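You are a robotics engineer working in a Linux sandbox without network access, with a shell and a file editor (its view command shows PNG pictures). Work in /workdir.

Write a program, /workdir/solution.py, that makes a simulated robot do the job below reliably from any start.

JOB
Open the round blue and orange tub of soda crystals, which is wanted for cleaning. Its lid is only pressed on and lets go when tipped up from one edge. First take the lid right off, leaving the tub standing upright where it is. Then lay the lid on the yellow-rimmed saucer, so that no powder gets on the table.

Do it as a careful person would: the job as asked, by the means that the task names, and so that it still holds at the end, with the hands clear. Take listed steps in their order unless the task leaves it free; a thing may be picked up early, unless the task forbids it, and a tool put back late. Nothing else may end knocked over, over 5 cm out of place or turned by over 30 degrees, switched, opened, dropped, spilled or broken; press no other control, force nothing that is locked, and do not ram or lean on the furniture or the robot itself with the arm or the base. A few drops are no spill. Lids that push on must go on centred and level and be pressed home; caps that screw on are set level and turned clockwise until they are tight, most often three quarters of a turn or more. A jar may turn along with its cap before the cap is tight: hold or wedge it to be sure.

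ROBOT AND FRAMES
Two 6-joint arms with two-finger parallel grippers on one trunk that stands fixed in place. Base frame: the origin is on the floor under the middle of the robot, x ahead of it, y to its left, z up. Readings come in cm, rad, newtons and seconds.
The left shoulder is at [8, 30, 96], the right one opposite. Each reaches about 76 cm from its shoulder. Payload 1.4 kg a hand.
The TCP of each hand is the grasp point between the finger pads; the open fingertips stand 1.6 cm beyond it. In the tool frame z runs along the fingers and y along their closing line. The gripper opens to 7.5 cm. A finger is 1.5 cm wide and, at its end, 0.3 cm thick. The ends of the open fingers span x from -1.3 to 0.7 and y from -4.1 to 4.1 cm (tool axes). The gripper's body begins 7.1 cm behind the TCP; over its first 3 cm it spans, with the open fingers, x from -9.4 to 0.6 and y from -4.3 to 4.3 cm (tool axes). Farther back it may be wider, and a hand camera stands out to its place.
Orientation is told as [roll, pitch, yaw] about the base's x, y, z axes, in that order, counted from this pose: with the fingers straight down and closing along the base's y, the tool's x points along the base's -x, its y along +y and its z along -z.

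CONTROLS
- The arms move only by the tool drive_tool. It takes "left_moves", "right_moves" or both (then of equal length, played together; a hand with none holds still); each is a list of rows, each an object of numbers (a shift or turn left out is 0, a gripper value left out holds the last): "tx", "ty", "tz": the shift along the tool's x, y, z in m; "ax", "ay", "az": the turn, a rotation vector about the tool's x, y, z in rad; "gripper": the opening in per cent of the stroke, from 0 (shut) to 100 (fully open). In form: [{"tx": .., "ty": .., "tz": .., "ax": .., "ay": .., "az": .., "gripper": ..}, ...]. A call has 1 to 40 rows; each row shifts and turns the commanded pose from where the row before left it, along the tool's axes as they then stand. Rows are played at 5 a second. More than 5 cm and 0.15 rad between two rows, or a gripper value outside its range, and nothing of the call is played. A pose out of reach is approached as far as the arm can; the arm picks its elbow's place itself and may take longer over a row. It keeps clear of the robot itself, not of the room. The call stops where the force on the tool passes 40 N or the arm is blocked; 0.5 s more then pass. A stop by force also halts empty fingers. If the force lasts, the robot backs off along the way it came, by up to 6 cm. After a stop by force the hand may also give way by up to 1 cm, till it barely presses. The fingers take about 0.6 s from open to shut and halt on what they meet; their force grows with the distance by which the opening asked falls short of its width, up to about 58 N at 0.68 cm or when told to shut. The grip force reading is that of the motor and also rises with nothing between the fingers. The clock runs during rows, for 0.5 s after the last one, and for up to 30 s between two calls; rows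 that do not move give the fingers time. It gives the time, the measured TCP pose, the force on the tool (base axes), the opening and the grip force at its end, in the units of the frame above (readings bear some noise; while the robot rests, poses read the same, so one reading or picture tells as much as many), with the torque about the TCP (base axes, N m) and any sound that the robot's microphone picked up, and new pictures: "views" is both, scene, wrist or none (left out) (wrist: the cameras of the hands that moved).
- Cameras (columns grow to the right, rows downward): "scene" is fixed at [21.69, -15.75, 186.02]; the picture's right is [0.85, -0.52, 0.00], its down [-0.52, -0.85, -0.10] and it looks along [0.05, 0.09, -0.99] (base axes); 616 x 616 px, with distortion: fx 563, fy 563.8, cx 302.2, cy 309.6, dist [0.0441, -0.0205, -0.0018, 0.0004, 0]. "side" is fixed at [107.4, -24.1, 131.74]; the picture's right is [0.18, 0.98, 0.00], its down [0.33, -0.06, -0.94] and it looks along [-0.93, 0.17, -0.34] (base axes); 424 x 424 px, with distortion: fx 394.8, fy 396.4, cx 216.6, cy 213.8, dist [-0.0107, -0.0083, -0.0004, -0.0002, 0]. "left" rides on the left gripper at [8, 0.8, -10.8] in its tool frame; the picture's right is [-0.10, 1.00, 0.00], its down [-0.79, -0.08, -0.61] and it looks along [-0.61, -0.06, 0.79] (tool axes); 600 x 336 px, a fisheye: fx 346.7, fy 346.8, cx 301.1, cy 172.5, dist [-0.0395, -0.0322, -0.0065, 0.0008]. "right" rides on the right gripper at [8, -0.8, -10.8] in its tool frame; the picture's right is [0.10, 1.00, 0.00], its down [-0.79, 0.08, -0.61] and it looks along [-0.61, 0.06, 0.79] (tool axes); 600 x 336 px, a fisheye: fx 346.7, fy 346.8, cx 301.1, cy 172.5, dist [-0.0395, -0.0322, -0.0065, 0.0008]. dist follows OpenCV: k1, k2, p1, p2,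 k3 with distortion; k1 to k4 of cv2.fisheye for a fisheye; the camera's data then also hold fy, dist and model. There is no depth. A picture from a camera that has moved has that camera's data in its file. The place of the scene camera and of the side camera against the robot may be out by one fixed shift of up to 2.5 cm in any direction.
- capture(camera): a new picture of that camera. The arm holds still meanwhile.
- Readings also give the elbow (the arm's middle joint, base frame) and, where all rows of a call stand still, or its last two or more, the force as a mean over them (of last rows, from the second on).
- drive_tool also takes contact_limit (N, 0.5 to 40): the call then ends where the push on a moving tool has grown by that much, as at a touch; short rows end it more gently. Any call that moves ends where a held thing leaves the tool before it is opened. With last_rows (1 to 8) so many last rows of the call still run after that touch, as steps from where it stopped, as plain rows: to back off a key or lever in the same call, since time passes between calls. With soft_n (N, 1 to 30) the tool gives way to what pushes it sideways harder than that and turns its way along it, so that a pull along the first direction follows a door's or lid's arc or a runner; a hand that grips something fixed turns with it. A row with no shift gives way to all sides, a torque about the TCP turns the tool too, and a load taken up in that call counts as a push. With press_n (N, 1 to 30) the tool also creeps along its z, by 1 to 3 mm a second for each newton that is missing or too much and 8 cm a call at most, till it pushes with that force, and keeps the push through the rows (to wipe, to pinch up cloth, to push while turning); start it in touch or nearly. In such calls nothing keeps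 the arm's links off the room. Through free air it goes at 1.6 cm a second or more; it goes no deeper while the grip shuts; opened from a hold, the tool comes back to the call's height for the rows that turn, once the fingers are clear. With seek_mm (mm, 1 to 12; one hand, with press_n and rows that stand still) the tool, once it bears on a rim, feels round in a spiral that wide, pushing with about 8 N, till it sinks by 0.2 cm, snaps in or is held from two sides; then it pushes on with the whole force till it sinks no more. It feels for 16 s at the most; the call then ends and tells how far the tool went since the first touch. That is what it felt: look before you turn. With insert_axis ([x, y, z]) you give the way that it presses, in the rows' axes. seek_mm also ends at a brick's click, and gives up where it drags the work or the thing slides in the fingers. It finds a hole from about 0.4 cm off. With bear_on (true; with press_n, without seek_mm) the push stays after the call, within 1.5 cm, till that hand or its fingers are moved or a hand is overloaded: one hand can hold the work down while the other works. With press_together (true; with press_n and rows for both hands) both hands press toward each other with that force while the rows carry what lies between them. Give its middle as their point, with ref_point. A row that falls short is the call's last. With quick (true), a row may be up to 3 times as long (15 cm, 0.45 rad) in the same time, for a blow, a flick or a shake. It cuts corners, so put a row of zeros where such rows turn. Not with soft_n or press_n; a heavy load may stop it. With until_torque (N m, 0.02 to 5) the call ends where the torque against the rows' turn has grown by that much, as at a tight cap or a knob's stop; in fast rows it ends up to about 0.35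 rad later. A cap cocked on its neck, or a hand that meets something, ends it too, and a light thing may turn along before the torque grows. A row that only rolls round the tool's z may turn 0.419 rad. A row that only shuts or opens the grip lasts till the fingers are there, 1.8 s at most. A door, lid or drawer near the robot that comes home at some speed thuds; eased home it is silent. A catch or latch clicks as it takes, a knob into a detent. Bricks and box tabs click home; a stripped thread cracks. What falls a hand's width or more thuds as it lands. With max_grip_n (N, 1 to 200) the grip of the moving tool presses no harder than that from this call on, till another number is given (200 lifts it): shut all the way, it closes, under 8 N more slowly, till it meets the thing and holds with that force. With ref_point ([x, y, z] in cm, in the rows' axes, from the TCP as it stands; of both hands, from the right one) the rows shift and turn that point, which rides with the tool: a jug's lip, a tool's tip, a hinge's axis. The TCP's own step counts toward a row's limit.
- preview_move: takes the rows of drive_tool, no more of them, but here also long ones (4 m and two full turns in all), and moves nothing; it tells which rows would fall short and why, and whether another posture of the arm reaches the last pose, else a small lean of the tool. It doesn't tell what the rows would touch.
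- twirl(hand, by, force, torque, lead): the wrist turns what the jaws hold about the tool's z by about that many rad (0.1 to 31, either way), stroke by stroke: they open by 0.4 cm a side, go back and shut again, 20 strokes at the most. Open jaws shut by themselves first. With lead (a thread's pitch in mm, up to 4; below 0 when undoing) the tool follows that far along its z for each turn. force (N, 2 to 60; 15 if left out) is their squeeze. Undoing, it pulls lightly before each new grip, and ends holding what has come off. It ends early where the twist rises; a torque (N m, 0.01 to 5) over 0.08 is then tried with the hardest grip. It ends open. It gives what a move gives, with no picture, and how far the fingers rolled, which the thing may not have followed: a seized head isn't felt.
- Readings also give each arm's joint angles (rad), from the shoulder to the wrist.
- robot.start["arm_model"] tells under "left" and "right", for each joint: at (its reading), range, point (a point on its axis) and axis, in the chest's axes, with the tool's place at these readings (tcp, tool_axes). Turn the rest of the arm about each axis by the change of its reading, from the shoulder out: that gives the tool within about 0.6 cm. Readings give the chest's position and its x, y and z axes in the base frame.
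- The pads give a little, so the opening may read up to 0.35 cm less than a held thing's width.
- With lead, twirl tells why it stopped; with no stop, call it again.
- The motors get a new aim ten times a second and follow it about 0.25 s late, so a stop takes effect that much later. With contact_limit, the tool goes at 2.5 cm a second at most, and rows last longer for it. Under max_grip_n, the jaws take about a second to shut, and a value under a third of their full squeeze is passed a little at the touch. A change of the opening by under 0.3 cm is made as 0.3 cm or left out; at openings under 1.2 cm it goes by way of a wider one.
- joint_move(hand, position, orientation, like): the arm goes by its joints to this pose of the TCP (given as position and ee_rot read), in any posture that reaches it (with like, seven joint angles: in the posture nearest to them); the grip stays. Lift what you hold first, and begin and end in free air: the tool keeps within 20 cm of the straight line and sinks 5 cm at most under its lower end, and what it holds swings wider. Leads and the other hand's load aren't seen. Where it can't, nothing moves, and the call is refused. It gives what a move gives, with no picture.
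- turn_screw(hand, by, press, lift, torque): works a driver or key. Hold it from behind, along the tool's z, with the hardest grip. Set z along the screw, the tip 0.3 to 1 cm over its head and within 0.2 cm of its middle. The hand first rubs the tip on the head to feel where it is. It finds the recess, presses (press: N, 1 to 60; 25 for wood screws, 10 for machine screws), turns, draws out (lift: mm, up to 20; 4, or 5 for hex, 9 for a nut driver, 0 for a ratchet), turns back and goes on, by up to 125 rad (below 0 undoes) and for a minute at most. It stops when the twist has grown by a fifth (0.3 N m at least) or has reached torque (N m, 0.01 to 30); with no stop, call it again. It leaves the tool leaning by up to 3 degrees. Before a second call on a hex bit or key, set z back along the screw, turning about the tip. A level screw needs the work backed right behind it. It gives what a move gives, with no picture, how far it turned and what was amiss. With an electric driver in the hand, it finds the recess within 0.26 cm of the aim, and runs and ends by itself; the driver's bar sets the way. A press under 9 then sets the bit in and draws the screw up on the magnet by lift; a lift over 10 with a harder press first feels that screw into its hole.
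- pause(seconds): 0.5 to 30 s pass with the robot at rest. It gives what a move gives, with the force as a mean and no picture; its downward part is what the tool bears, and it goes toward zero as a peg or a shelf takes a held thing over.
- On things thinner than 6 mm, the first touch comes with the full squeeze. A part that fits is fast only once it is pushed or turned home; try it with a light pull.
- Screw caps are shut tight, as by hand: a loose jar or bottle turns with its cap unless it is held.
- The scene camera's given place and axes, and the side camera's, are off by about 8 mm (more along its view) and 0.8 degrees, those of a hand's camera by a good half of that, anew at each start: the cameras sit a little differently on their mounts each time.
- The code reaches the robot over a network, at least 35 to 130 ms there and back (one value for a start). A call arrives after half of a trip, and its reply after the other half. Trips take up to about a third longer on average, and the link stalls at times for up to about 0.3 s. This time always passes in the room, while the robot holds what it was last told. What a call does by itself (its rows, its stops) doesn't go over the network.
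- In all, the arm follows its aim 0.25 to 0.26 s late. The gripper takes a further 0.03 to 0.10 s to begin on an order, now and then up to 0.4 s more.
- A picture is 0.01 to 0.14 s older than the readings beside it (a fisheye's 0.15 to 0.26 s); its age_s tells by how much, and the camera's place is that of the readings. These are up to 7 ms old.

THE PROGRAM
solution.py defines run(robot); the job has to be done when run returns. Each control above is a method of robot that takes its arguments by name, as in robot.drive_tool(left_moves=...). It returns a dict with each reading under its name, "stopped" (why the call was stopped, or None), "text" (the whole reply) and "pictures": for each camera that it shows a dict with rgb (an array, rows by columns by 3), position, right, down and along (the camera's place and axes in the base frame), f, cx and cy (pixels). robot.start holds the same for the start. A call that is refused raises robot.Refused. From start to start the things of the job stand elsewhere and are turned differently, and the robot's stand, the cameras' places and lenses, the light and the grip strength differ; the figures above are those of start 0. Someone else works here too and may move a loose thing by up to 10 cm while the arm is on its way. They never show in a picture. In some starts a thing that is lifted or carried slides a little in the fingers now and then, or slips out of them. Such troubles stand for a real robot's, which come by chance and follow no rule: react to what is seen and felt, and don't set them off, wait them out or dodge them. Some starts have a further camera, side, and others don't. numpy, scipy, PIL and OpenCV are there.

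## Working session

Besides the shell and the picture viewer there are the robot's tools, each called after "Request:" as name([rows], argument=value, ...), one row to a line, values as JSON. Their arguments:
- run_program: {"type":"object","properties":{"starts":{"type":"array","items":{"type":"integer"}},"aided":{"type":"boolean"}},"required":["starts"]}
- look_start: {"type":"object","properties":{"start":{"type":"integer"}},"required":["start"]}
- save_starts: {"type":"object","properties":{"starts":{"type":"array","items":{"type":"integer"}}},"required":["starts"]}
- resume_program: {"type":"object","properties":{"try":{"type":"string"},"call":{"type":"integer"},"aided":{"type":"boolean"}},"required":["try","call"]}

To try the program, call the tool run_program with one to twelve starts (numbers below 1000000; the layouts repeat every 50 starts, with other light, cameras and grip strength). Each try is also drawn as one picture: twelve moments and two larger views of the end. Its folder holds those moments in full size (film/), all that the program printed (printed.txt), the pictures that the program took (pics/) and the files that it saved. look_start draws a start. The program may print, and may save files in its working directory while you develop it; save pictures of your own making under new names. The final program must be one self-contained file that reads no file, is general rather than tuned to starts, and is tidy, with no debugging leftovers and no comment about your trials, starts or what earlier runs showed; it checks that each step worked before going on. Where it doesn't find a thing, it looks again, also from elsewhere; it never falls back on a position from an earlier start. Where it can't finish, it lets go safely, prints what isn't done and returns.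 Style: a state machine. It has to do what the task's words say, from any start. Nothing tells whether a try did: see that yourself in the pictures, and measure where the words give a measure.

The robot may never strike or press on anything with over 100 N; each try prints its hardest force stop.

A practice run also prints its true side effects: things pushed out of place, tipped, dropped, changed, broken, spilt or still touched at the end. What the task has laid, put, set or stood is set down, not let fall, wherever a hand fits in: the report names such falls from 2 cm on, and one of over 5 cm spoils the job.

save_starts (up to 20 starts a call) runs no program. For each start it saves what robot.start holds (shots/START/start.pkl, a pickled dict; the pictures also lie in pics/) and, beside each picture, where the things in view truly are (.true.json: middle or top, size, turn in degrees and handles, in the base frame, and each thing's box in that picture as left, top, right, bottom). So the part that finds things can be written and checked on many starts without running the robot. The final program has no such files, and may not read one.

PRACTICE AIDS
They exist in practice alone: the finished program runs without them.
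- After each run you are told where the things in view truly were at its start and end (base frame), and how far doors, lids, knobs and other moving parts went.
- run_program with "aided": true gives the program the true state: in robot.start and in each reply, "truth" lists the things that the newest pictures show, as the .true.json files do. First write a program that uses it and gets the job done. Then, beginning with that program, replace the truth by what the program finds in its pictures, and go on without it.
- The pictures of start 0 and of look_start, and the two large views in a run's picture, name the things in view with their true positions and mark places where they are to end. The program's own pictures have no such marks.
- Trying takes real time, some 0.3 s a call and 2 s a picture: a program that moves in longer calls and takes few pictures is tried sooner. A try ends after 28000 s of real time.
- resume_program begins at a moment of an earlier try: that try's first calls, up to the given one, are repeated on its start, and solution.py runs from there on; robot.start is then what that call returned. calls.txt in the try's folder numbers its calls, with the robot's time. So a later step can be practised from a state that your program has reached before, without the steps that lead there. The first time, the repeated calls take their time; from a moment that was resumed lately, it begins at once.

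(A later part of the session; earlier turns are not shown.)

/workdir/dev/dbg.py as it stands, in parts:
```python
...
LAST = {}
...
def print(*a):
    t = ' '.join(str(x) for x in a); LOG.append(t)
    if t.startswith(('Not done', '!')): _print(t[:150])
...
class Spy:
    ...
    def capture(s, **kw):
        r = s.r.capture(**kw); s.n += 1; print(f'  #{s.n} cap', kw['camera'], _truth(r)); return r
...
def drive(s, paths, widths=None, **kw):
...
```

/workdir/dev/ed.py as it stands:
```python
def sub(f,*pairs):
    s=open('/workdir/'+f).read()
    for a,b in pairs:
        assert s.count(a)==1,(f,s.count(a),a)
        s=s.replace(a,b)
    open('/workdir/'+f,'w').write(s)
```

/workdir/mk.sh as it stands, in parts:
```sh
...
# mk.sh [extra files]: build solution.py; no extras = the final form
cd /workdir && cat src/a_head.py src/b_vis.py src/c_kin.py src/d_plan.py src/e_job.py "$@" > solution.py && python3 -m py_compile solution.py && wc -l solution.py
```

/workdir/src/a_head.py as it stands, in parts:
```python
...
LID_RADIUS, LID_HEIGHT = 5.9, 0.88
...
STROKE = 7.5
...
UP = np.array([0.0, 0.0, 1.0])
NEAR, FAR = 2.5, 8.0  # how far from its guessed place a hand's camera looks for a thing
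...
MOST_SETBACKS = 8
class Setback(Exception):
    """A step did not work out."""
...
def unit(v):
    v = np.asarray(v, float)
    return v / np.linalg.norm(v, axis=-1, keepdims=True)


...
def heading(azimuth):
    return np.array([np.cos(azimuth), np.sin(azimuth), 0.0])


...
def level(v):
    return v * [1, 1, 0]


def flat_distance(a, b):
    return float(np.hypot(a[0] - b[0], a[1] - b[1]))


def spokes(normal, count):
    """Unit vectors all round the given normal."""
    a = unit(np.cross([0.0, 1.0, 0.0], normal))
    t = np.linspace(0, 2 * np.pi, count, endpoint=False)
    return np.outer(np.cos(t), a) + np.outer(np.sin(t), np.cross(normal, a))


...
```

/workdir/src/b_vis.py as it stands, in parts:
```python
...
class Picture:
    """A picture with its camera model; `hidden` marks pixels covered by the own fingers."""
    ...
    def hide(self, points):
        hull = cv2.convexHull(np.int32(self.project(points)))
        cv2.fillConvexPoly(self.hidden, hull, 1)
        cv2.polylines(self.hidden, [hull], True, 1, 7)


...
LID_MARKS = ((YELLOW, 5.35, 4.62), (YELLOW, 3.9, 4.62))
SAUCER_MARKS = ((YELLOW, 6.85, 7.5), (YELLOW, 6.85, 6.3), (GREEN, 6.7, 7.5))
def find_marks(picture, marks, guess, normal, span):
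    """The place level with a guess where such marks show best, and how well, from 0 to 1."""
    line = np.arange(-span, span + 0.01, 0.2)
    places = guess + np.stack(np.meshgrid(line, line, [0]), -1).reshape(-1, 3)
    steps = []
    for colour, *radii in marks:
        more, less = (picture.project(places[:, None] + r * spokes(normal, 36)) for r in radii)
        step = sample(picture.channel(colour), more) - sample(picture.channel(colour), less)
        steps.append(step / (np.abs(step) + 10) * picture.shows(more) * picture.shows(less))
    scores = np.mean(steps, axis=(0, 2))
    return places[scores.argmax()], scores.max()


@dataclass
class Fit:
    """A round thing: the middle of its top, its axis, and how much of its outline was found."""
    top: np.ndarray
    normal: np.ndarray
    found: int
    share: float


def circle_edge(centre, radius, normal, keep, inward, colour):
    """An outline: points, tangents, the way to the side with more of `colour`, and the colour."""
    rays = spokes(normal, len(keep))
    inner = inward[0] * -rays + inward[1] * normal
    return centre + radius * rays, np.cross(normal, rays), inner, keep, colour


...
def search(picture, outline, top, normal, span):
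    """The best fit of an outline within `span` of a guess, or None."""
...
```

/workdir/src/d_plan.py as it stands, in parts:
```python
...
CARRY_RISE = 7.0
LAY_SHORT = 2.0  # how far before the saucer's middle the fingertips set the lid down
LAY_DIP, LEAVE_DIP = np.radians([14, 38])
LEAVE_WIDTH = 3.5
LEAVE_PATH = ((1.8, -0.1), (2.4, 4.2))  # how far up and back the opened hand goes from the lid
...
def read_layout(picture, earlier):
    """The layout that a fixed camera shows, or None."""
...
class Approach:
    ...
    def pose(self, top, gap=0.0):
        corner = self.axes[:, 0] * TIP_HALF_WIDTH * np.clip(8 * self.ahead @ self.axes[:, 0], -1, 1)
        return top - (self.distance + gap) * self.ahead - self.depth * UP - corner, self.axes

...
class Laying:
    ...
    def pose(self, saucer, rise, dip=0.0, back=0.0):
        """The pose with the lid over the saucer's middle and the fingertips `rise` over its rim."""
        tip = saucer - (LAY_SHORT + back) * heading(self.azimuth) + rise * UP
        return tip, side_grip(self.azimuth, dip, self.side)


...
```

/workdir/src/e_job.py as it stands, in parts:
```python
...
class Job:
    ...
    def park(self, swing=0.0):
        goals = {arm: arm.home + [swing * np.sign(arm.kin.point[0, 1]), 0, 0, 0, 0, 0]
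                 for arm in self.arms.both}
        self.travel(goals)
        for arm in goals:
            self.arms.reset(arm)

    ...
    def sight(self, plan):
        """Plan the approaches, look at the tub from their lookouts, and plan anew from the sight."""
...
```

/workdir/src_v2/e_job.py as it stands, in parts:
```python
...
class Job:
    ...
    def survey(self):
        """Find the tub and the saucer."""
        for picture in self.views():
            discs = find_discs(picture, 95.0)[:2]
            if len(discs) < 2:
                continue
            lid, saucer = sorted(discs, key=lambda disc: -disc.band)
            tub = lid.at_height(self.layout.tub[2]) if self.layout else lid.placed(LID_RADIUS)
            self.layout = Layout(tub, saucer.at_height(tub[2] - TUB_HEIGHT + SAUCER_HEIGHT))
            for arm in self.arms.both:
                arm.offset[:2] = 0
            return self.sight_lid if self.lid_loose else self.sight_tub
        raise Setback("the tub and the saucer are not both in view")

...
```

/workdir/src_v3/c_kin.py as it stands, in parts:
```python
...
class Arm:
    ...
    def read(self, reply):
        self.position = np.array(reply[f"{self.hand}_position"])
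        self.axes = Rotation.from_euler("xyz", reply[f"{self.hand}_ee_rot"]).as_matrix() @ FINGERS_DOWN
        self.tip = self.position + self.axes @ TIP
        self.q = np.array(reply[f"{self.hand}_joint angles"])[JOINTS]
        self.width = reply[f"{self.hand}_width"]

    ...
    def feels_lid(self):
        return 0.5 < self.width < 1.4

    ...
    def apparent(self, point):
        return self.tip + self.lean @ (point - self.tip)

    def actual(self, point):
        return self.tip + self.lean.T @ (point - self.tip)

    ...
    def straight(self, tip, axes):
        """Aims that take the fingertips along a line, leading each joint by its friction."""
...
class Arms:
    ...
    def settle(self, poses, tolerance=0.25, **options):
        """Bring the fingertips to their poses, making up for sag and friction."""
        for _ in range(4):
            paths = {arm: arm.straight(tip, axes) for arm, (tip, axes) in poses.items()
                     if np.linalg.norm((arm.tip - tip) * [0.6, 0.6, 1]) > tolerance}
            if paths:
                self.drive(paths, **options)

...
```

```bash
cd /workdir && sed -n 1,330p src/e_job.py
```

```text
# ---------------------------------------------------------------- the job

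class Job:
    """The state machine: each state is a method that returns the next one, or None at the end."""

    def __init__(self, robot):
        self.robot = robot
        self.arms = Arms(robot)
        self.layout = None
        self.ways = ()  # the approaches in use
        self.failed = []  # approaches that came to nothing
        self.attempt = 0  # the index of the attempt that is next
        self.unloaded = {}  # the aims at which the hands only just touch the tub
        self.squeeze = 0.0
        self.tub_seen = None  # the tub as the working hand's camera last saw it
        self.seat = None  # where the fingertips took the lid
        self.laying = None
        self.saucer = None  # its place in the readings of the arm that carries the lid
        self.lid_loose = self.lid_off = self.lid_laid = False
        self.setbacks = []

    # ------------------------------------------------------------ moving

    def top(self, arm):
        return self.layout.tub + arm.offset

    def travel(self, goals, widths=None):
        """Move over the things to these joint angles; an arm without a goal goes home."""
        paths = {}
        for arm in self.arms.both:
            floor = self.top(arm)[2] + 3.5 if self.layout else arm.kin.lowest(arm.home)
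            if arm in goals or np.abs(arm.aim - arm.home).max() > 0.05:
                paths[arm] = arm.overhead(goals.get(arm, arm.home), floor)
        if paths:
            self.arms.drive(paths, widths)

    def park(self, swing=0.0):
        goals = {arm: arm.home + [swing * np.sign(arm.kin.point[0, 1]), 0, 0, 0, 0, 0]
                 for arm in self.arms.both}
        self.travel(goals)
        for arm in goals:
            self.arms.reset(arm)

    def move_to(self, gap, **options):
        """Take the fingertips straight to this distance from the tub's wall."""
        self.arms.drive({way.arm: way.arm.straight(*way.pose(self.top(way.arm), gap))
                         for way in self.ways}, **options)

    def mend_heights(self):
        """Bring fingertips that are too high or too low to their heights on the tub."""
        self.arms.settle({way.arm: (way.arm.tip + way.slack(self.top(way.arm)) * UP, way.axes)
                          for way in self.ways}, 0.45, pace=0.5)

    def touch(self, gap):
        """Line the fingertips up by sight, then bring them slowly to the wall."""
        for way in self.ways:
            for _ in range(3):
                change = self.find_tub(way.arm, 2.5)
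                self.arms.settle({way.arm: way.pose(self.top(way.arm), 1.8)}, 0.4)
                if change < 0.5:
                    break
        self.arms.settle({way.arm: way.pose(self.top(way.arm), 0.9) for way in self.ways}, pace=1.0)
        self.move_to(gap, pace=0.4)
        self.mend_heights()

    def back_off(self, gap):
        """Take the hands from the tub, lowering them first so that a raised lid is not dragged."""
        self.mend_heights()
        self.move_to(gap, pace=1.0)

    def take_rim(self, arm):
        self.arms.grip(arm, 0.0, max_grip_n=GRIP, rest=2)
        if not arm.feels_lid():
            raise Setback("the fingers missed the lid's rim")

    def carry_to(self, arm, tip, axes):
        """Take the lid, held level and clear of the tub, to this pose."""
        self.arms.drive({arm: arm.overhead(arm.angles(tip, axes), self.top(arm)[2] + 2)}, pace=2.0)

    # ------------------------------------------------------------ looking

    def fixed_views(self):
        for camera in ("scene", "side"):
            if camera in self.robot.start["pictures"]:
                yield Picture(self.robot.capture(camera=camera)["pictures"][camera])

    def find_tub(self, arm, span):
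        """Correct the tub's place by the hand's camera; gives the size of the correction."""
        picture, before = arm.picture(), self.top(arm)
        if self.lid_loose and span > NEAR:
            self.layout.seating = seating(picture, arm.apparent(before), arm.lean @ UP, span)
        top = arm.locate(picture, self.layout.seating.outline, before, span)
        if top is None:
            raise Setback("the tub and its lid are not where they were")
        arm.offset = top - self.layout.tub
        return np.linalg.norm(top - before)

    def sight(self, plan):
        """Plan the approaches, look at the tub from their lookouts, and plan anew from the sight."""
        scale = 1 + 0.2 * (len(self.setbacks) % 3)
        for look in range(3):
            self.ways = plan(self.arms.both, self.layout, self.failed)
            goals = {way.arm: way.arm.angles(*way.lookout(self.top(way.arm), scale))
                     for way in self.ways}
            self.travel(goals, {way.arm: way.width if look else STROKE for way in self.ways})
            if max([self.find_tub(way.arm, FAR) for way in self.ways]) < 2.0 and look:
                break
        self.move_to(STANDOFF, widths={way.arm: way.width for way in self.ways}, pace=1.5)

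    def tub_at_hand(self, arm):
        return fit_outline(arm.picture(), self.layout.seating.outline, arm.apparent(self.top(arm)),
                           arm.lean @ UP)

    def lid_gap(self, arm):
        """How far the lid's near edge stands above its seat on the tub; nan if that is unclear."""
        picture, tub = arm.picture(), self.tub_seen
        body = fit_outline(picture, body_outline, tub.top, tub.normal, slack=0.5, lean=0.04)
        return lid_rise(picture, body) if body.share > 0.5 else np.nan

    # ------------------------------------------------------------ states: loosening the lid

    def survey(self):
        """Find the tub and the saucer, if need be with the arms swung aside."""
        for swing in (0.0, 0.3):
            self.park(swing)
            for picture in self.fixed_views():
                layout = read_layout(picture, self.layout)
                if layout:
                    self.layout = layout
                    for arm in self.arms.both:
                        arm.offset[:2] = 0
                    return self.sight_lid if self.lid_loose else self.sight_tub
        raise Setback("the saucer and the tub with its lid are not both in view")

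    def sight_tub(self):
        self.sight(plan_clamp)
        return self.clamp

    def clamp(self):
        """Squeeze the tub's wall between the two hands, as hard as asked or as they can."""
        self.touch(0.0)
        self.unloaded = {way.arm: way.arm.aim for way in self.ways}
        touches, attempt = [way.arm.tip for way in self.ways], ATTEMPTS[self.attempt]
        for force in np.linspace(0, attempt.squeeze, int(attempt.squeeze / 3) + 2)[1:]:
            aims = {way.arm: self.unloaded[way.arm] + force * way.give(way.arm.q)
                    for way in self.ways}
            if max(arm.kin.strain(arm.q, aim) for arm, aim in aims.items()) > attempt.strain:
                break
            self.arms.drive({arm: [aim] for arm, aim in aims.items()}, rest=0)
            self.squeeze = force
            if any(np.linalg.norm(way.arm.tip - tip) > 2.2 for way, tip in zip(self.ways, touches)):
                self.arms.drive({arm: [aim] for arm, aim in self.unloaded.items()}, rest=0)
                raise Setback("the tub slides between the hands")
        return self.pry

    def pry(self):
        """Open the jaws under the lid's skirt so that its edge comes up, and ease it down again."""
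        way, attempt = self.ways[0], ATTEMPTS[self.attempt]
        self.attempt = (self.attempt + 1) % len(ATTEMPTS)
        arm, clamped = way.arm, way.arm.aim
        for lift in np.linspace(min(attempt.lift, 0.35 * self.squeeze), 0, 8):
            lifting = arm.shifted(0.25 * UP) + arm.kin.give(arm.q, lift * UP)
            if arm.kin.strain(arm.q, lifting) < attempt.strain + 0.12:
                break
        self.arms.drive({arm: [lifting]}, {arm: PRY_WIDTH + 0.5}, rest=0)
        self.tub_seen = self.tub_at_hand(arm)
        width = arm.width + attempt.stroke + np.clip(way.slack(self.top(arm)) + 0.3, -0.4, 0.8)
        for further in (0.0, 0.5):
            try:
                self.arms.grip(arm, width + further, rest=0)
            finally:
                self.lid_loose = self.lid_gap(arm) > 0.14
            if self.lid_loose:
                break
        self.arms.drive({arm: [clamped]}, {arm: PRY_WIDTH}, rest=0)
        return self.unclamp

    def unclamp(self):
        self.arms.drive({arm: [aim] for arm, aim in self.unloaded.items()}, pace=1.0, rest=0)
        self.back_off(STANDOFF + 0.5)
        if self.lid_loose:
            self.ways = ()
            return self.survey
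        if self.attempt:
            return self.clamp
        raise Setback("the lid does not let go")

    # ------------------------------------------------------------ states: moving the lid

    def sight_lid(self):
        self.sight(plan_pinch)
        return self.pinch

    def pinch(self):
        """Take the loose lid by as much as it stands out from the tub's wall."""
        way = self.ways[0]
        overhang = min(self.layout.seating.overhang(way.ahead), OVERHANG)
        self.touch(-0.2 - overhang)
        self.take_rim(way.arm)
        self.seat = way.arm.tip
        return self.free if overhang < OVERHANG - 0.7 else self.lift

    def free(self):
        """Raise the lid a little and see to it that the tub stays behind."""
        way = self.ways[0]
        arm, askew = way.arm, self.layout.seating.overhang(way.ahead) > 0.6
        self.tub_seen = self.tub_at_hand(arm)
        for rise in (1.4, 1.8, 2.2):
            self.arms.drive({arm: arm.straight(self.seat + rise * UP, way.axes)}, pace=0.5)
            if arm.tip[2] > self.seat[2] + 1.1 and (askew or self.lid_gap(arm) > 0.5):
                return self.draw
        self.arms.drive({arm: arm.straight(self.seat, way.axes)}, pace=0.5)
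        self.lid_loose = False
        raise Setback("the lid does not come off")

    def draw(self):
        """Draw the lid out over the tub's rim and rest it there."""
        way, seating = self.ways[0], self.layout.seating
        arm, back = way.arm, self.seat - (OVERHANG - seating.overhang(way.ahead)) * way.ahead
        for tip in (self.seat, back):
            self.arms.drive({arm: arm.straight(tip + DRAW_RISE * UP, way.axes)}, pace=0.7)
        self.arms.settle({arm: (back + 0.4 * UP, way.axes)}, 0.3, pace=0.5)
        self.arms.grip(arm, PINCH_WIDTH)
        before = self.tub_seen.top - seating.shift
        body = search(arm.picture(), body_outline, before, self.tub_seen.normal, 3.5)
        if body and (before - body.top) @ way.ahead > OVERHANG / 2:
            self.arms.drive({arm: arm.straight(self.seat, way.axes)}, pace=0.5)
            raise Setback("the tub has come along with the lid")
        return self.regrip

    def regrip(self):
        """Take the lid again, now with the fingers well over and under it."""
        way = self.ways[0]
        arm, deep = way.arm, self.seat - 0.1 * way.ahead - 0.2 * UP
        for back in (flat_distance(arm.tip, deep), 0.0):
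            self.arms.settle({arm: (deep - back * way.ahead, way.axes)}, 0.3, pace=0.7)
        self.take_rim(arm)
        return self.lift

    def lift(self):
        way = self.ways[0]
        way.arm.holds_lid = self.lid_off = True
        self.arms.drive({way.arm: way.arm.straight(self.seat + CARRY_RISE * UP, way.axes)}, pace=0.8)
        return self.carry

    def carry(self):
        """Bring the lid over the saucer and line it up by sight."""
        arm = self.ways[0].arm
        _, self.laying = plan_lay(arm, self.layout, np.sign(arm.axes[2, 1]))
        if self.laying is None:
            raise Setback("the hand cannot get at the saucer")
        self.saucer = self.layout.saucer + arm.offset
        self.carry_to(arm, *self.laying.pose(self.saucer, TUB_HEIGHT - SAUCER_HEIGHT + CARRY_RISE))
        self.arms.drive({arm: arm.straight(*self.laying.pose(self.saucer, 12.0))}, pace=1.5)
        for rise, span in ((9.0, FAR), (6.0, NEAR)):
            saucer = arm.locate(arm.picture(), saucer_outline, self.saucer, span)
            if saucer is None:
                raise Setback("the saucer is not where it was")
            self.saucer = saucer
            self.arms.settle({arm: self.laying.pose(saucer, rise)}, 0.4, pace=1.5)
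        if not arm.feels_lid():
            raise Setback("the lid has slipped from the fingers")
        return self.lay

    def lay(self):
        """Set the lid's far edge down on the saucer; whatever stops the hand ends the descent."""
        arm, pose = self.ways[0].arm, self.laying.pose
        with suppress(Setback):
            self.arms.settle({arm: pose(self.saucer, 4.0, LAY_DIP)}, 0.3, pace=1.0)
            self.arms.drive({arm: arm.straight(*pose(self.saucer, 2.4, LAY_DIP))}, pace=0.5)
        return self.release

    def release(self):
        """Open, and let the lid's near edge slide down off the lower finger."""
        arm, pose = self.ways[0].arm, self.laying.pose
        arm.holds_lid = False
        self.arms.grip(arm, LEAVE_WIDTH)
        for rise, back in LEAVE_PATH:
            self.arms.drive({arm: arm.straight(*pose(self.saucer, rise, LEAVE_DIP, back))}, pace=0.5)
        return self.check

    def check(self):
        """See from above that the lid lies on the saucer."""
        arm, self.ways = self.ways[0].arm, ()
        for rise, aside in ((11.0, 0.0), (15.0, 4.0)):
            tip, axes = self.laying.pose(self.saucer, rise, LEAVE_DIP, 5.0)
            self.arms.drive({arm: arm.straight(tip + aside * axes[:, 0], axes)}, {arm: STROKE})
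            lid = search(arm.picture(), lid_outline, arm.apparent(self.saucer), arm.lean @ UP, 4.0)
            if lid and flat_distance(arm.actual(lid.top), self.saucer) < 3.0:
                self.lid_laid = True
                return self.finish
        raise Setback("the lid does not lie on the saucer")

    def finish(self):
        self.park()

    # ------------------------------------------------------------ states: after a setback

    def recover(self):
        """Get the hands clear of the things and begin again with a fresh look."""
        if any(arm.holds_lid and arm.feels_lid() for arm in self.arms.both):
            return self.bring_back
        self.failed += self.ways
        try:
            for way in self.ways:
                way.arm.holds_lid = False
                self.arms.grip(way.arm, way.width)
            if any(way.is_at(self.top(way.arm)) for way in self.ways):
                self.back_off(STANDOFF + OVERHANG * self.lid_loose)
        finally:
            self.ways = ()
        return self.finish if self.lid_laid or len(self.setbacks) >= MOST_SETBACKS else self.survey

    def bring_back(self):
        """Hold the lid over the tub again and look for the saucer anew."""
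        way = self.ways[0]
        self.carry_to(way.arm, self.seat + CARRY_RISE * UP, way.axes)
        if self.setbacks[-2:-1] != self.setbacks[-1:] and len(self.setbacks) < MOST_SETBACKS:
            for picture in self.fixed_views():
                for disc in find_discs(picture, SURVEY_HEIGHT):
                    saucer = disc.at_height(self.layout.saucer[2])
                    if (flat_distance(saucer, self.layout.tub) > LID_RADIUS + SAUCER_RADIUS - 1
                            and abs(disc.placed(SAUCER_RADIUS)[2] - saucer[2]) < 5):
                        self.layout.saucer = saucer
                        return self.carry
        return self.put_back

    def put_back(self):
```

```bash
cd /workdir && sed -n 331,800p src/e_job.py
```

```text
        """Set the lid down on the tub where it was taken."""
        way = self.ways[0]
        self.arms.drive({way.arm: way.arm.straight(self.seat + 0.3 * UP, way.axes)}, pace=0.5)
        way.arm.holds_lid = self.lid_off = False
        return self.recover


def run(robot):
    job = Job(robot)
    state = job.survey
    while state is not None:
        try:
            state = state()
        except (Setback, robot.Refused) as setback:
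            job.setbacks.append(str(setback))
            state = job.recover if len(job.setbacks) < MOST_SETBACKS + 4 else None
    if not job.lid_laid:
        undone = "lay the lid" if job.lid_off else "take the lid off the tub and lay it"
        print(f"Not done: {undone} on the saucer ({job.setbacks[-1]}).")
```

```bash
cd /workdir && cat dev/dbg.py dev/f_cap.py dev/t52.py dev/ed.py pl.sh pl2.sh show.py; ls dev runs | head -150
```

```text
# ------------------------------------------------ dev logging
import pickle, time
np.set_printoptions(precision=2, suppress=True, linewidth=200)
LAST = {}
_print = print; LOG = []
def print(*a):
    t = ' '.join(str(x) for x in a); LOG.append(t)
    if t.startswith(('Not done', '!')): _print(t[:150])
def _truth(r):
    t = r.get('truth')
    if not t: return ''
    if isinstance(t, dict): t = t.get('things', t)
    LAST.update({x['name']: x for x in t}); T = {x['name']: x for x in t}
    return ' '.join(f"{k[:4]}{T[k]['centre']}t{T[k]['tilt']}y{T[k]['yaw']:.0f}" for k in ('soda crystals tub', 'lid', 'saucer') if k in T).replace(', ', ',')
class Spy:
    def __init__(s, robot): s.r = robot; s.start = robot.start; s.Refused = robot.Refused; s.n = 0
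    def __getattr__(s, k): return getattr(s.r, k)
    def capture(s, **kw):
        r = s.r.capture(**kw); s.n += 1; print(f'  #{s.n} cap', kw['camera'], _truth(r)); return r
    def joint_move(s, **kw):
        s.n += 1; return s.r.joint_move(**kw)
    def drive_tool(s, **kw):
        r = s.r.drive_tool(**kw); s.n += 1; s.last = r; s.kw = kw
        snd = [l for l in r['text'].split('\n') if 'sound' in l.lower() or 'short' in l.lower()]
        if r['stopped'] or snd: print(f'  #{s.n} STOP', r['stopped'], snd)
        return r
JL = []
_drive = Arms.drive
def drive(s, paths, widths=None, **kw):
    before = {a: (a.aim.copy(), a.q.copy()) for a in paths}
    try: _drive(s, paths, widths, **kw)
    finally:
        for a in paths: JL.append(dict(n=s.robot.n, hand=a.hand, aim0=before[a][0], q0=before[a][1], aim=a.aim.copy(), q=a.q.copy(), path=np.array(paths[a]), F=s.robot.last[a.hand + '_wrist_force']))
        r = s.robot.last; o = f"  #{s.robot.n} t{r['time_s']:.0f}"
        for a in paths:
            p, R = a.kin.pose(a.aim)
            o += f" | {a.hand[0]} {a.tip} e{a.position - p} w{a.width:.2f} F{np.round(r[a.hand + '_wrist_force']).astype(int)} m{a.kin.margin(a.q):.2f}"
        print(o, _truth(r))
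Arms.drive = drive
def _pack(p):
    if not hasattr(p, 'pk'): p.pk = {**{k: v for k, v in p.__dict__.items() if k not in ('rgb', 'hidden', 'channels')}, 'rgb': cv2.imencode('.png', p.rgb.astype(np.uint8))[1], 'hidden': cv2.imencode('.png', p.hidden)[1]}
    return p.pk
_fit = fit_outline
FITS = []
def fit_outline(picture, outline, top, normal=UP, *aa, **kw):
    f = _fit(picture, outline, top, normal, *aa, **kw)
    print(f'     fit {outline.__name__[:-8] or 'tub'} {f.top} d{f.top - top} n{np.degrees(f.normal[:2])} {f.found} {f.share:.2f}')
    FITS.append(dict(n=ROBOT.n, outline=outline.__name__, seat=getattr(outline, '__self__', None) and (outline.__self__.shift, outline.__self__.slope), top=top, normal=normal, kw=kw, fit=(f.top, f.normal, f.found, f.share), pic=_pack(picture), truth=dict(LAST)))
    return f
def _wrap(cls, name):
    g = getattr(cls, name)
    def h(*a, **k):
        v = g(*a, **k); print('     ' + name, v); return v
    setattr(cls, name, h)
_wrap(Arm, 'locate'); _wrap(Job, 'lid_gap')
def push_of(arm):
    G = np.column_stack([arm.kin.give(arm.q, e) for e in np.eye(3)]); w = 1 / FRICTION_LAG
    return np.linalg.lstsq(G * w[:, None], (arm.aim - arm.q) * w, rcond=None)[0]
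_clamp = Job.clamp
def clamp(s):
    v = _clamp(s); s.sq = s.squeeze; print('   SQUEEZE', s.sq, [(push_of(w.arm).round(0), round(float(w.arm.kin.strain(w.arm.q, w.arm.aim)), 2)) for w in s.ways]); return v
Job.clamp = clamp
_pry = Job.pry
SUM = []
def pry(s):
    v = _pry(s); print('   POPPED', s.lid_loose, s.sq); SUM.append(f"Q{s.sq:.0f}{'+' if s.lid_loose else '-'}"); return v
Job.pry = pry
_pc = plan_clamp
def _desc(a): return f"{a.arm.hand} in {np.degrees(azimuth_of(a.ahead)):.0f} hd {np.degrees(azimuth_of(a.axes[:,2])):.0f} dip {-np.degrees(np.arcsin(a.axes[2,2])):.0f} s{a.axes[2,1]:.2f} off{a.arm.offset}"
def plan_clamp(arms, layout, *a):
    r = _pc(arms, layout, *a); print('   PLAN', layout.tub, layout.saucer, _desc(r[0]), '|', _desc(r[1]), [round(w.hardship(layout), 1) for w in r]); return r
_pp = plan_pinch
def plan_pinch(arms, layout, *a):
    r = _pp(arms, layout, *a); print('   PLAN', layout.tub, layout.saucer, _desc(r[0])); return r
_fd = find_discs
def find_discs(p, *a):
    r = _fd(p, *a); print('     discs', [(d.centre[:2].round(1), round(float(d.radius), 2), round(float(d.score), 2), round(float(d.band))) for d in r]); return r
_seating = seating
def seating(*a):
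    v = _seating(*a); print('     seating', v.shift, np.degrees(v.slope)); return v
def _state(name):
    g = getattr(Job, name)
    def h(s):
        print(name)
        try: return g(s)
        except Setback as e: print('! ' + name + ':', str(e)[:60]); raise
    setattr(Job, name, h)
def _states():
    for n in 'survey sight_tub clamp pry unclamp sight_lid pinch free draw regrip lift carry line_up lay release check finish recover bring_back put_back centre'.split():
        if hasattr(Job, n): _state(n)
def _result():
    if 'lid' not in LAST: return ''
    L, S = LAST['lid'], LAST['saucer']; return f"lid off {flat_distance(L['centre'], S['centre']):.1f} z{L['centre'][2]} t{L['tilt']} n{ROBOT.n}"
_run = run
def run(robot):
    global ROBOT
    _states(); ROBOT = Spy(robot); print(_truth(robot.start))
    try: _run(ROBOT)
    except Exception:
        import traceback; print('! ' + traceback.format_exc()[-140:]); LOG.append(traceback.format_exc())
    finally: print('!', *SUM, _result()); open('log.txt', 'w').write('\n'.join(LOG) + '\n'); pickle.dump(FITS, open('fits.pkl', 'wb')); pickle.dump(JL, open('joints.pkl', 'wb'))

# extra fixed-camera pictures round the laying
CAPS = []
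def _caps(s, tag):
    arm = s.laying and next((w.arm for w in s.ways), None)
    for cam in ('scene', 'side'):
        if cam in s.robot.start['pictures']:
            p = Picture(s.robot.capture(camera=cam)['pictures'][cam])
            CAPS.append(dict(tag=tag, cam=cam, pic=_pack(p), truth=dict(LAST), layout=(s.layout.tub, s.layout.saucer), az=s.laying.azimuth, rise=arm and arm.tip[2] - s.saucer[2]))
    pickle.dump(CAPS, open('caps.pkl', 'wb'))
_lay, _release, _finish = Job.lay, Job.release, Job.finish
def lay(s): _caps(s, 'level'); return _lay(s)
def release(s): _caps(s, 'low'); return _release(s)
def finish(s):
    _finish(s)
    if s.laying: _caps(s, 'end')
Job.lay, Job.release, Job.finish = lay, release, finish
exec(open('/workdir/dev/dv.py').read())
for tag in ('low','end'):
  for cam in ('scene','side'):
    for d in sorted(glob.glob(f'runs/{sys.argv[1]}/caps.pkl')):
      for c in pickle.load(open(d,'rb')):
        if (c['tag'],c['cam'])!=(tag,cam): continue
        p=unpack(c['pic']); S=c['layout'][1]; T=c['truth']; true=np.array(T['lid']['centre'])-T['saucer']['centre']
        h,n=(0.6,UP) if tag=='end' else (2.2,unit(UP+0.27*heading(c['az'])))
        lid,a=find_marks(p,LID_MARKS,S+h*UP,n,10)
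        p.hide(lid+(LID_RADIUS-0.3)*spokes(n,24)-0.3*UP)
        sau,b=find_marks(p,SAUCER_MARKS,lid-h*UP,UP,6)
        p=unpack(c['pic']); _,neg=find_marks(p,LID_MARKS,c['layout'][0],UP,6)
        print(d.split('/')[1][9:].rjust(3),tag,cam,f'{a:.2f} {b:.2f} neg{neg:.2f} err',(lid-sau-true)[:2].round(1),'moved',(sau-S)[:2].round(1),f'h{true[2]+0.35-1:.1f}')
def sub(f,*pairs):
    s=open('/workdir/'+f).read()
    for a,b in pairs:
        assert s.count(a)==1,(f,s.count(a),a)
        s=s.replace(a,b)
    open('/workdir/'+f,'w').write(s)
#!/bin/sh
# pl.sh RUN_START [pattern] [width]: compact log, e.g. pl.sh 17_4
d=/workdir/runs/$(printf %03d ${1%_*})_start${1#*_}; f=$d/log.txt; [ -f $f ] || f=$d/printed.txt
if [ -n "$S" ]; then e='s/ soda\[[^]]*\]t[0-9]*y[-0-9]*//'; else e='s/ sauc\[[^]]*\]t[0-9]*y[-0-9]*//'; fi
sed -e "$e" -e 's/\(\.[0-9][0-9]\)[0-9]*/\1/g' -e 's/  */ /g' -e 's/\[ /[/g' -e 's/ \]/]/g' $f | grep -E "${2:-.}" | cut -c1-${3:-200}
#!/bin/sh
# pl2.sh RUN_START from to : compact part of a log
/workdir/pl.sh $1 . 300 | sed -n "/^$2/,/^$3/p" | grep -v -E "${4:-fit| cap}" | sed -e 's/ m0\.[0-9]*//g' -e 's/,94.0\]/]/' -e 's/np.float64//g' -e 's/soda/T/' -e 's/lid\[/L[/' | cut -c1-200
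exec(open('/workdir/dev/dv.py').read())
# show.py RUN [call numbers]: overlays of the fits
F=load_fits(sys.argv[1]); want=[int(a) for a in sys.argv[2:]]; ims={}
sc=1.0 if len({f['n'] for f in F if not want or f['n'] in want})>4 else 1.5
for f in F:
    if want and f['n'] not in want: continue
    p=unpack(f['pic']); o=Seating(*f['seat']).outline if f.get('seat') else Seating().outline if f['outline']=='tub_outline' else globals()[f['outline']]; first=f['n'] not in ims
    ims[f['n']]=im=draw(p,o,*f['fit'][:2],scale=sc,col=(0,255,0) if first else (255,0,255),im=ims.get(f['n']))
    cv2.putText(im,f"#{f['n']} {f['fit'][2]} {f['fit'][3]:.2f}",(5,15 if first else 32),0,0.5,(0,255,255),1)
grid(list(ims.values()),3 if sc==1 else 2)
dev:
dbg.py
dv.py
e1.py
e2.py
e3.py
e4.py
e5.py
e6.py
e7.py
e8.py
e9.py
ed.py
f_cap.py
lib.py
params.json
s21.py
t1.py
t10.py
t11.py
t12.py
t13.py
t14.py
t15.py
t16.py
t17.py
t18.py
t19.py
t2.py
t20.py
t21.py
t22.py
t23.py
t24.py
t25.py
t26.py
t27.py
t28.py
t29.py
t3.py
t30.py
t31.py
t32.py
t33.py
t34.py
t35.py
t36.py
t37.py
t4.py
t40.py
t41.py
t42.py
t43.py
t44.py
t45.py
t46.py
t47.py
t48.py
t49.py
t5.py
t50.py
t51.py
t52.py
t6.py
t7.py
t8.py
t9.py
vis.py
x1.py
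x2.py
x3.py
x4.py
x5.py
x6.py
x7.py

runs:
003_start7
004_start7
005_start7
006_start7
007_start7
008_start7
009_start7
010_start7
011_start7
012_start7
013_start7
014_start7
015_start7
016_start19
016_start7
017_start0
017_start1
017_start2
017_start3
017_start4
017_start5
018_start0
018_start5
018_start7
019_start19
019_start7
020_start14
020_start23
021_start16
021_start27
021_start29
022_start0
022_start2
022_start4
022_start7
023_start0
023_start7
024_start0
024_start29
025_start0
025_start2
025_start21
025_start29
025_start4
025_start6
026_start1
026_start12
026_start2
026_start21
026_start29
026_start5
026_start6
026_start9
027_start2
028_start2
029_start1
029_start13
029_start15
029_start20
029_start5
029_start9
030_start2
031_start2
032_start1
033_start0
033_start12
033_start20
033_start5
033_start9
034_start6
035_start0
035_start10
035_start11
```

```bash
cd /workdir && rm -rf src_v4 && cp -r src src_v4 && python3 - <<'EOF'
exec(open('/workdir/dev/ed.py').read())
sub('src/b_vis.py',
('''    return places[scores.argmax()], scores.max()
''','''    return places[scores.argmax()], scores.max()


def find_lid(picture, guess, normal, span):
    """Where a fixed camera shows the lid's printed ring, level with a guess, or None."""
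    lid, score = find_marks(picture, LID_MARKS, guess, normal, span)
    return lid if score > 0.42 else None


def lid_stray(picture, saucer, height, normal=UP):
    """How far from the saucer's middle the lid shows, being at this height over it, or None."""
    lid = find_lid(picture, saucer + height * UP, normal, FAR)
    if lid is None:
        return None
    picture.hide(lid + (LID_RADIUS - 0.3) * spokes(normal, 24) - 0.3 * UP)
    saucer, score = find_marks(picture, SAUCER_MARKS, lid - height * UP, UP, 6.0)
    return level(lid - saucer) if score > 0.2 else None
'''))
sub('src/d_plan.py',
('''LAY_SHORT = 2.0  # how far before the saucer's middle the fingertips set the lid down
''','''LAY_SHORT = 2.0  # how far before the saucer's middle the fingertips set the lid down
LAY_LEAD = 0.5  # how far beyond that middle the lid then is; it slides back when let go
'''))
sub('src/e_job.py',
('''    def fixed_views(self):
        for camera in ("scene", "side"):
            if camera in self.robot.start["pictures"]:
                yield Picture(self.robot.capture(camera=camera)["pictures"][camera])
''','''    def view(self, camera):
        return Picture(self.robot.capture(camera=camera)["pictures"][camera])

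    def fixed_views(self):
        return (self.view(c) for c in ("scene", "side") if c in self.robot.start["pictures"])

    def clear_views(self):
        """Pictures of the fixed cameras with the arms parked, then with them swung aside."""
        for swing in (0.0, 0.3):
            self.park(swing)
            yield from self.fixed_views()
'''),
('''        """Find the tub and the saucer, if need be with the arms swung aside."""
        for swing in (0.0, 0.3):
            self.park(swing)
            for picture in self.fixed_views():
                layout = read_layout(picture, self.layout)
                if layout:
                    self.layout = layout
                    for arm in self.arms.both:
                        arm.offset[:2] = 0
                    return self.sight_lid if self.lid_loose else self.sight_tub
''','''        """Find the tub and the saucer."""
        for picture in self.clear_views():
            layout = read_layout(picture, self.layout)
            if layout:
                self.layout = layout
                for arm in self.arms.both:
                    arm.offset[:2] = 0
                return self.sight_lid if self.lid_loose else self.sight_tub
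'''),
('''        """Bring the lid over the saucer and line it up by sight."""''','''        """Bring the lid over the saucer as the hand's camera shows it."""'''),
('''            self.arms.settle({arm: self.laying.pose(saucer, rise)}, 0.4, pace=1.5)
        if not arm.feels_lid():
            raise Setback("the lid has slipped from the fingers")
        return self.lay
''','''            self.arms.settle({arm: self.laying.pose(saucer, rise)}, 0.4, pace=1.5)
        self.layout.saucer[:2] = (self.saucer - arm.offset)[:2]
        return self.line_up

    def line_up(self):
        """Tip the lid toward the saucer and centre it as the camera overhead shows the two."""
        arm, ahead = self.ways[0].arm, heading(self.laying.azimuth)
        for _ in range(4):
            self.arms.settle({arm: self.laying.pose(self.saucer, 4.2, LAY_DIP)}, 0.3, pace=1.0)
            if not arm.feels_lid():
                raise Setback("the lid has slipped from the fingers")
            stray = lid_stray(self.view("scene"), self.layout.saucer, 3.6, unit(UP + LAY_DIP * ahead))
            if stray is None or np.linalg.norm(stray - LAY_LEAD * ahead) < 0.9:
                return self.lay
            self.saucer = self.saucer - (stray - LAY_LEAD * ahead)
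        raise Setback("the lid does not come over the saucer's middle")
'''),
('''        with suppress(Setback):
            self.arms.settle({arm: pose(self.saucer, 4.0, LAY_DIP)}, 0.3, pace=1.0)
''','''        with suppress(Setback):
'''),
('''        """See from above that the lid lies on the saucer."""
        arm, self.ways = self.ways[0].arm, ()
        for rise, aside in ((11.0, 0.0), (15.0, 4.0)):
            tip, axes = self.laying.pose(self.saucer, rise, LEAVE_DIP, 5.0)
            self.arms.drive({arm: arm.straight(tip + aside * axes[:, 0], axes)}, {arm: STROKE})
            lid = search(arm.picture(), lid_outline, arm.apparent(self.saucer), arm.lean @ UP, 4.0)
            if lid and flat_distance(arm.actual(lid.top), self.saucer) < 3.0:
                self.lid_laid = True
                return self.finish
        raise Setback("the lid does not lie on the saucer")
''','''        """See where the lid has come to lie; one that is back on the tub is taken again."""
        self.ways = ()
        for picture in self.clear_views():
            if find_lid(picture, self.layout.tub, UP, 4.0) is not None:
                self.lid_off = False
                return self.survey
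            stray = lid_stray(picture, self.layout.saucer, 0.6)
            if stray is not None and np.linalg.norm(stray) < 3.0:
                self.lid_laid = True
                return self.finish
        self.setbacks.append("the lid shows neither on the saucer nor on the tub")
        return self.finish
'''),
('''        return self.finish if self.lid_laid or len(self.setbacks) >= MOST_SETBACKS else self.survey
''','''        if self.lid_laid or len(self.setbacks) >= MOST_SETBACKS:
            return self.finish
        return self.check if self.lid_off else self.survey
'''))
EOF
cat > dev/f_stray.py <<'EOF'

_ls = lid_stray
def lid_stray(*a):
    v = _ls(*a); t = ''
    if 'lid' in LAST: t = (np.array(LAST['lid']['centre']) - LAST['saucer']['centre'])
    print('     stray', v, 'true', t); return v
_fm = find_marks
def find_marks(*a):
    v = _fm(*a); print('     marks', v[0], round(float(v[1]), 2)); return v
EOF
cat dev/f_stray.py >> dev/dbg.py; rm dev/f_stray.py; ./mk.sh dev/dbg.py
```

```text
1430 solution.py
```

```bash
cd /workdir && python3 - <<'EOF'
exec(open('/workdir/dev/ed.py').read())
sub('src/e_job.py',
('''        arm, ahead = self.ways[0].arm, heading(self.laying.azimuth)
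        for _ in range(4):
            self.arms.settle({arm: self.laying.pose(self.saucer, 4.2, LAY_DIP)}, 0.3, pace=1.0)
''','''        arm, ahead, rise = self.ways[0].arm, heading(self.laying.azimuth), 4.2
        for _ in range(4):
            self.arms.settle({arm: self.laying.pose(self.saucer, rise, LAY_DIP)}, 0.3, pace=1.0)
'''),
('self.layout.saucer, 3.6, unit(UP','self.layout.saucer, rise, unit(UP'))
EOF
./mk.sh dev/dbg.py
```

```text
1430 solution.py
```

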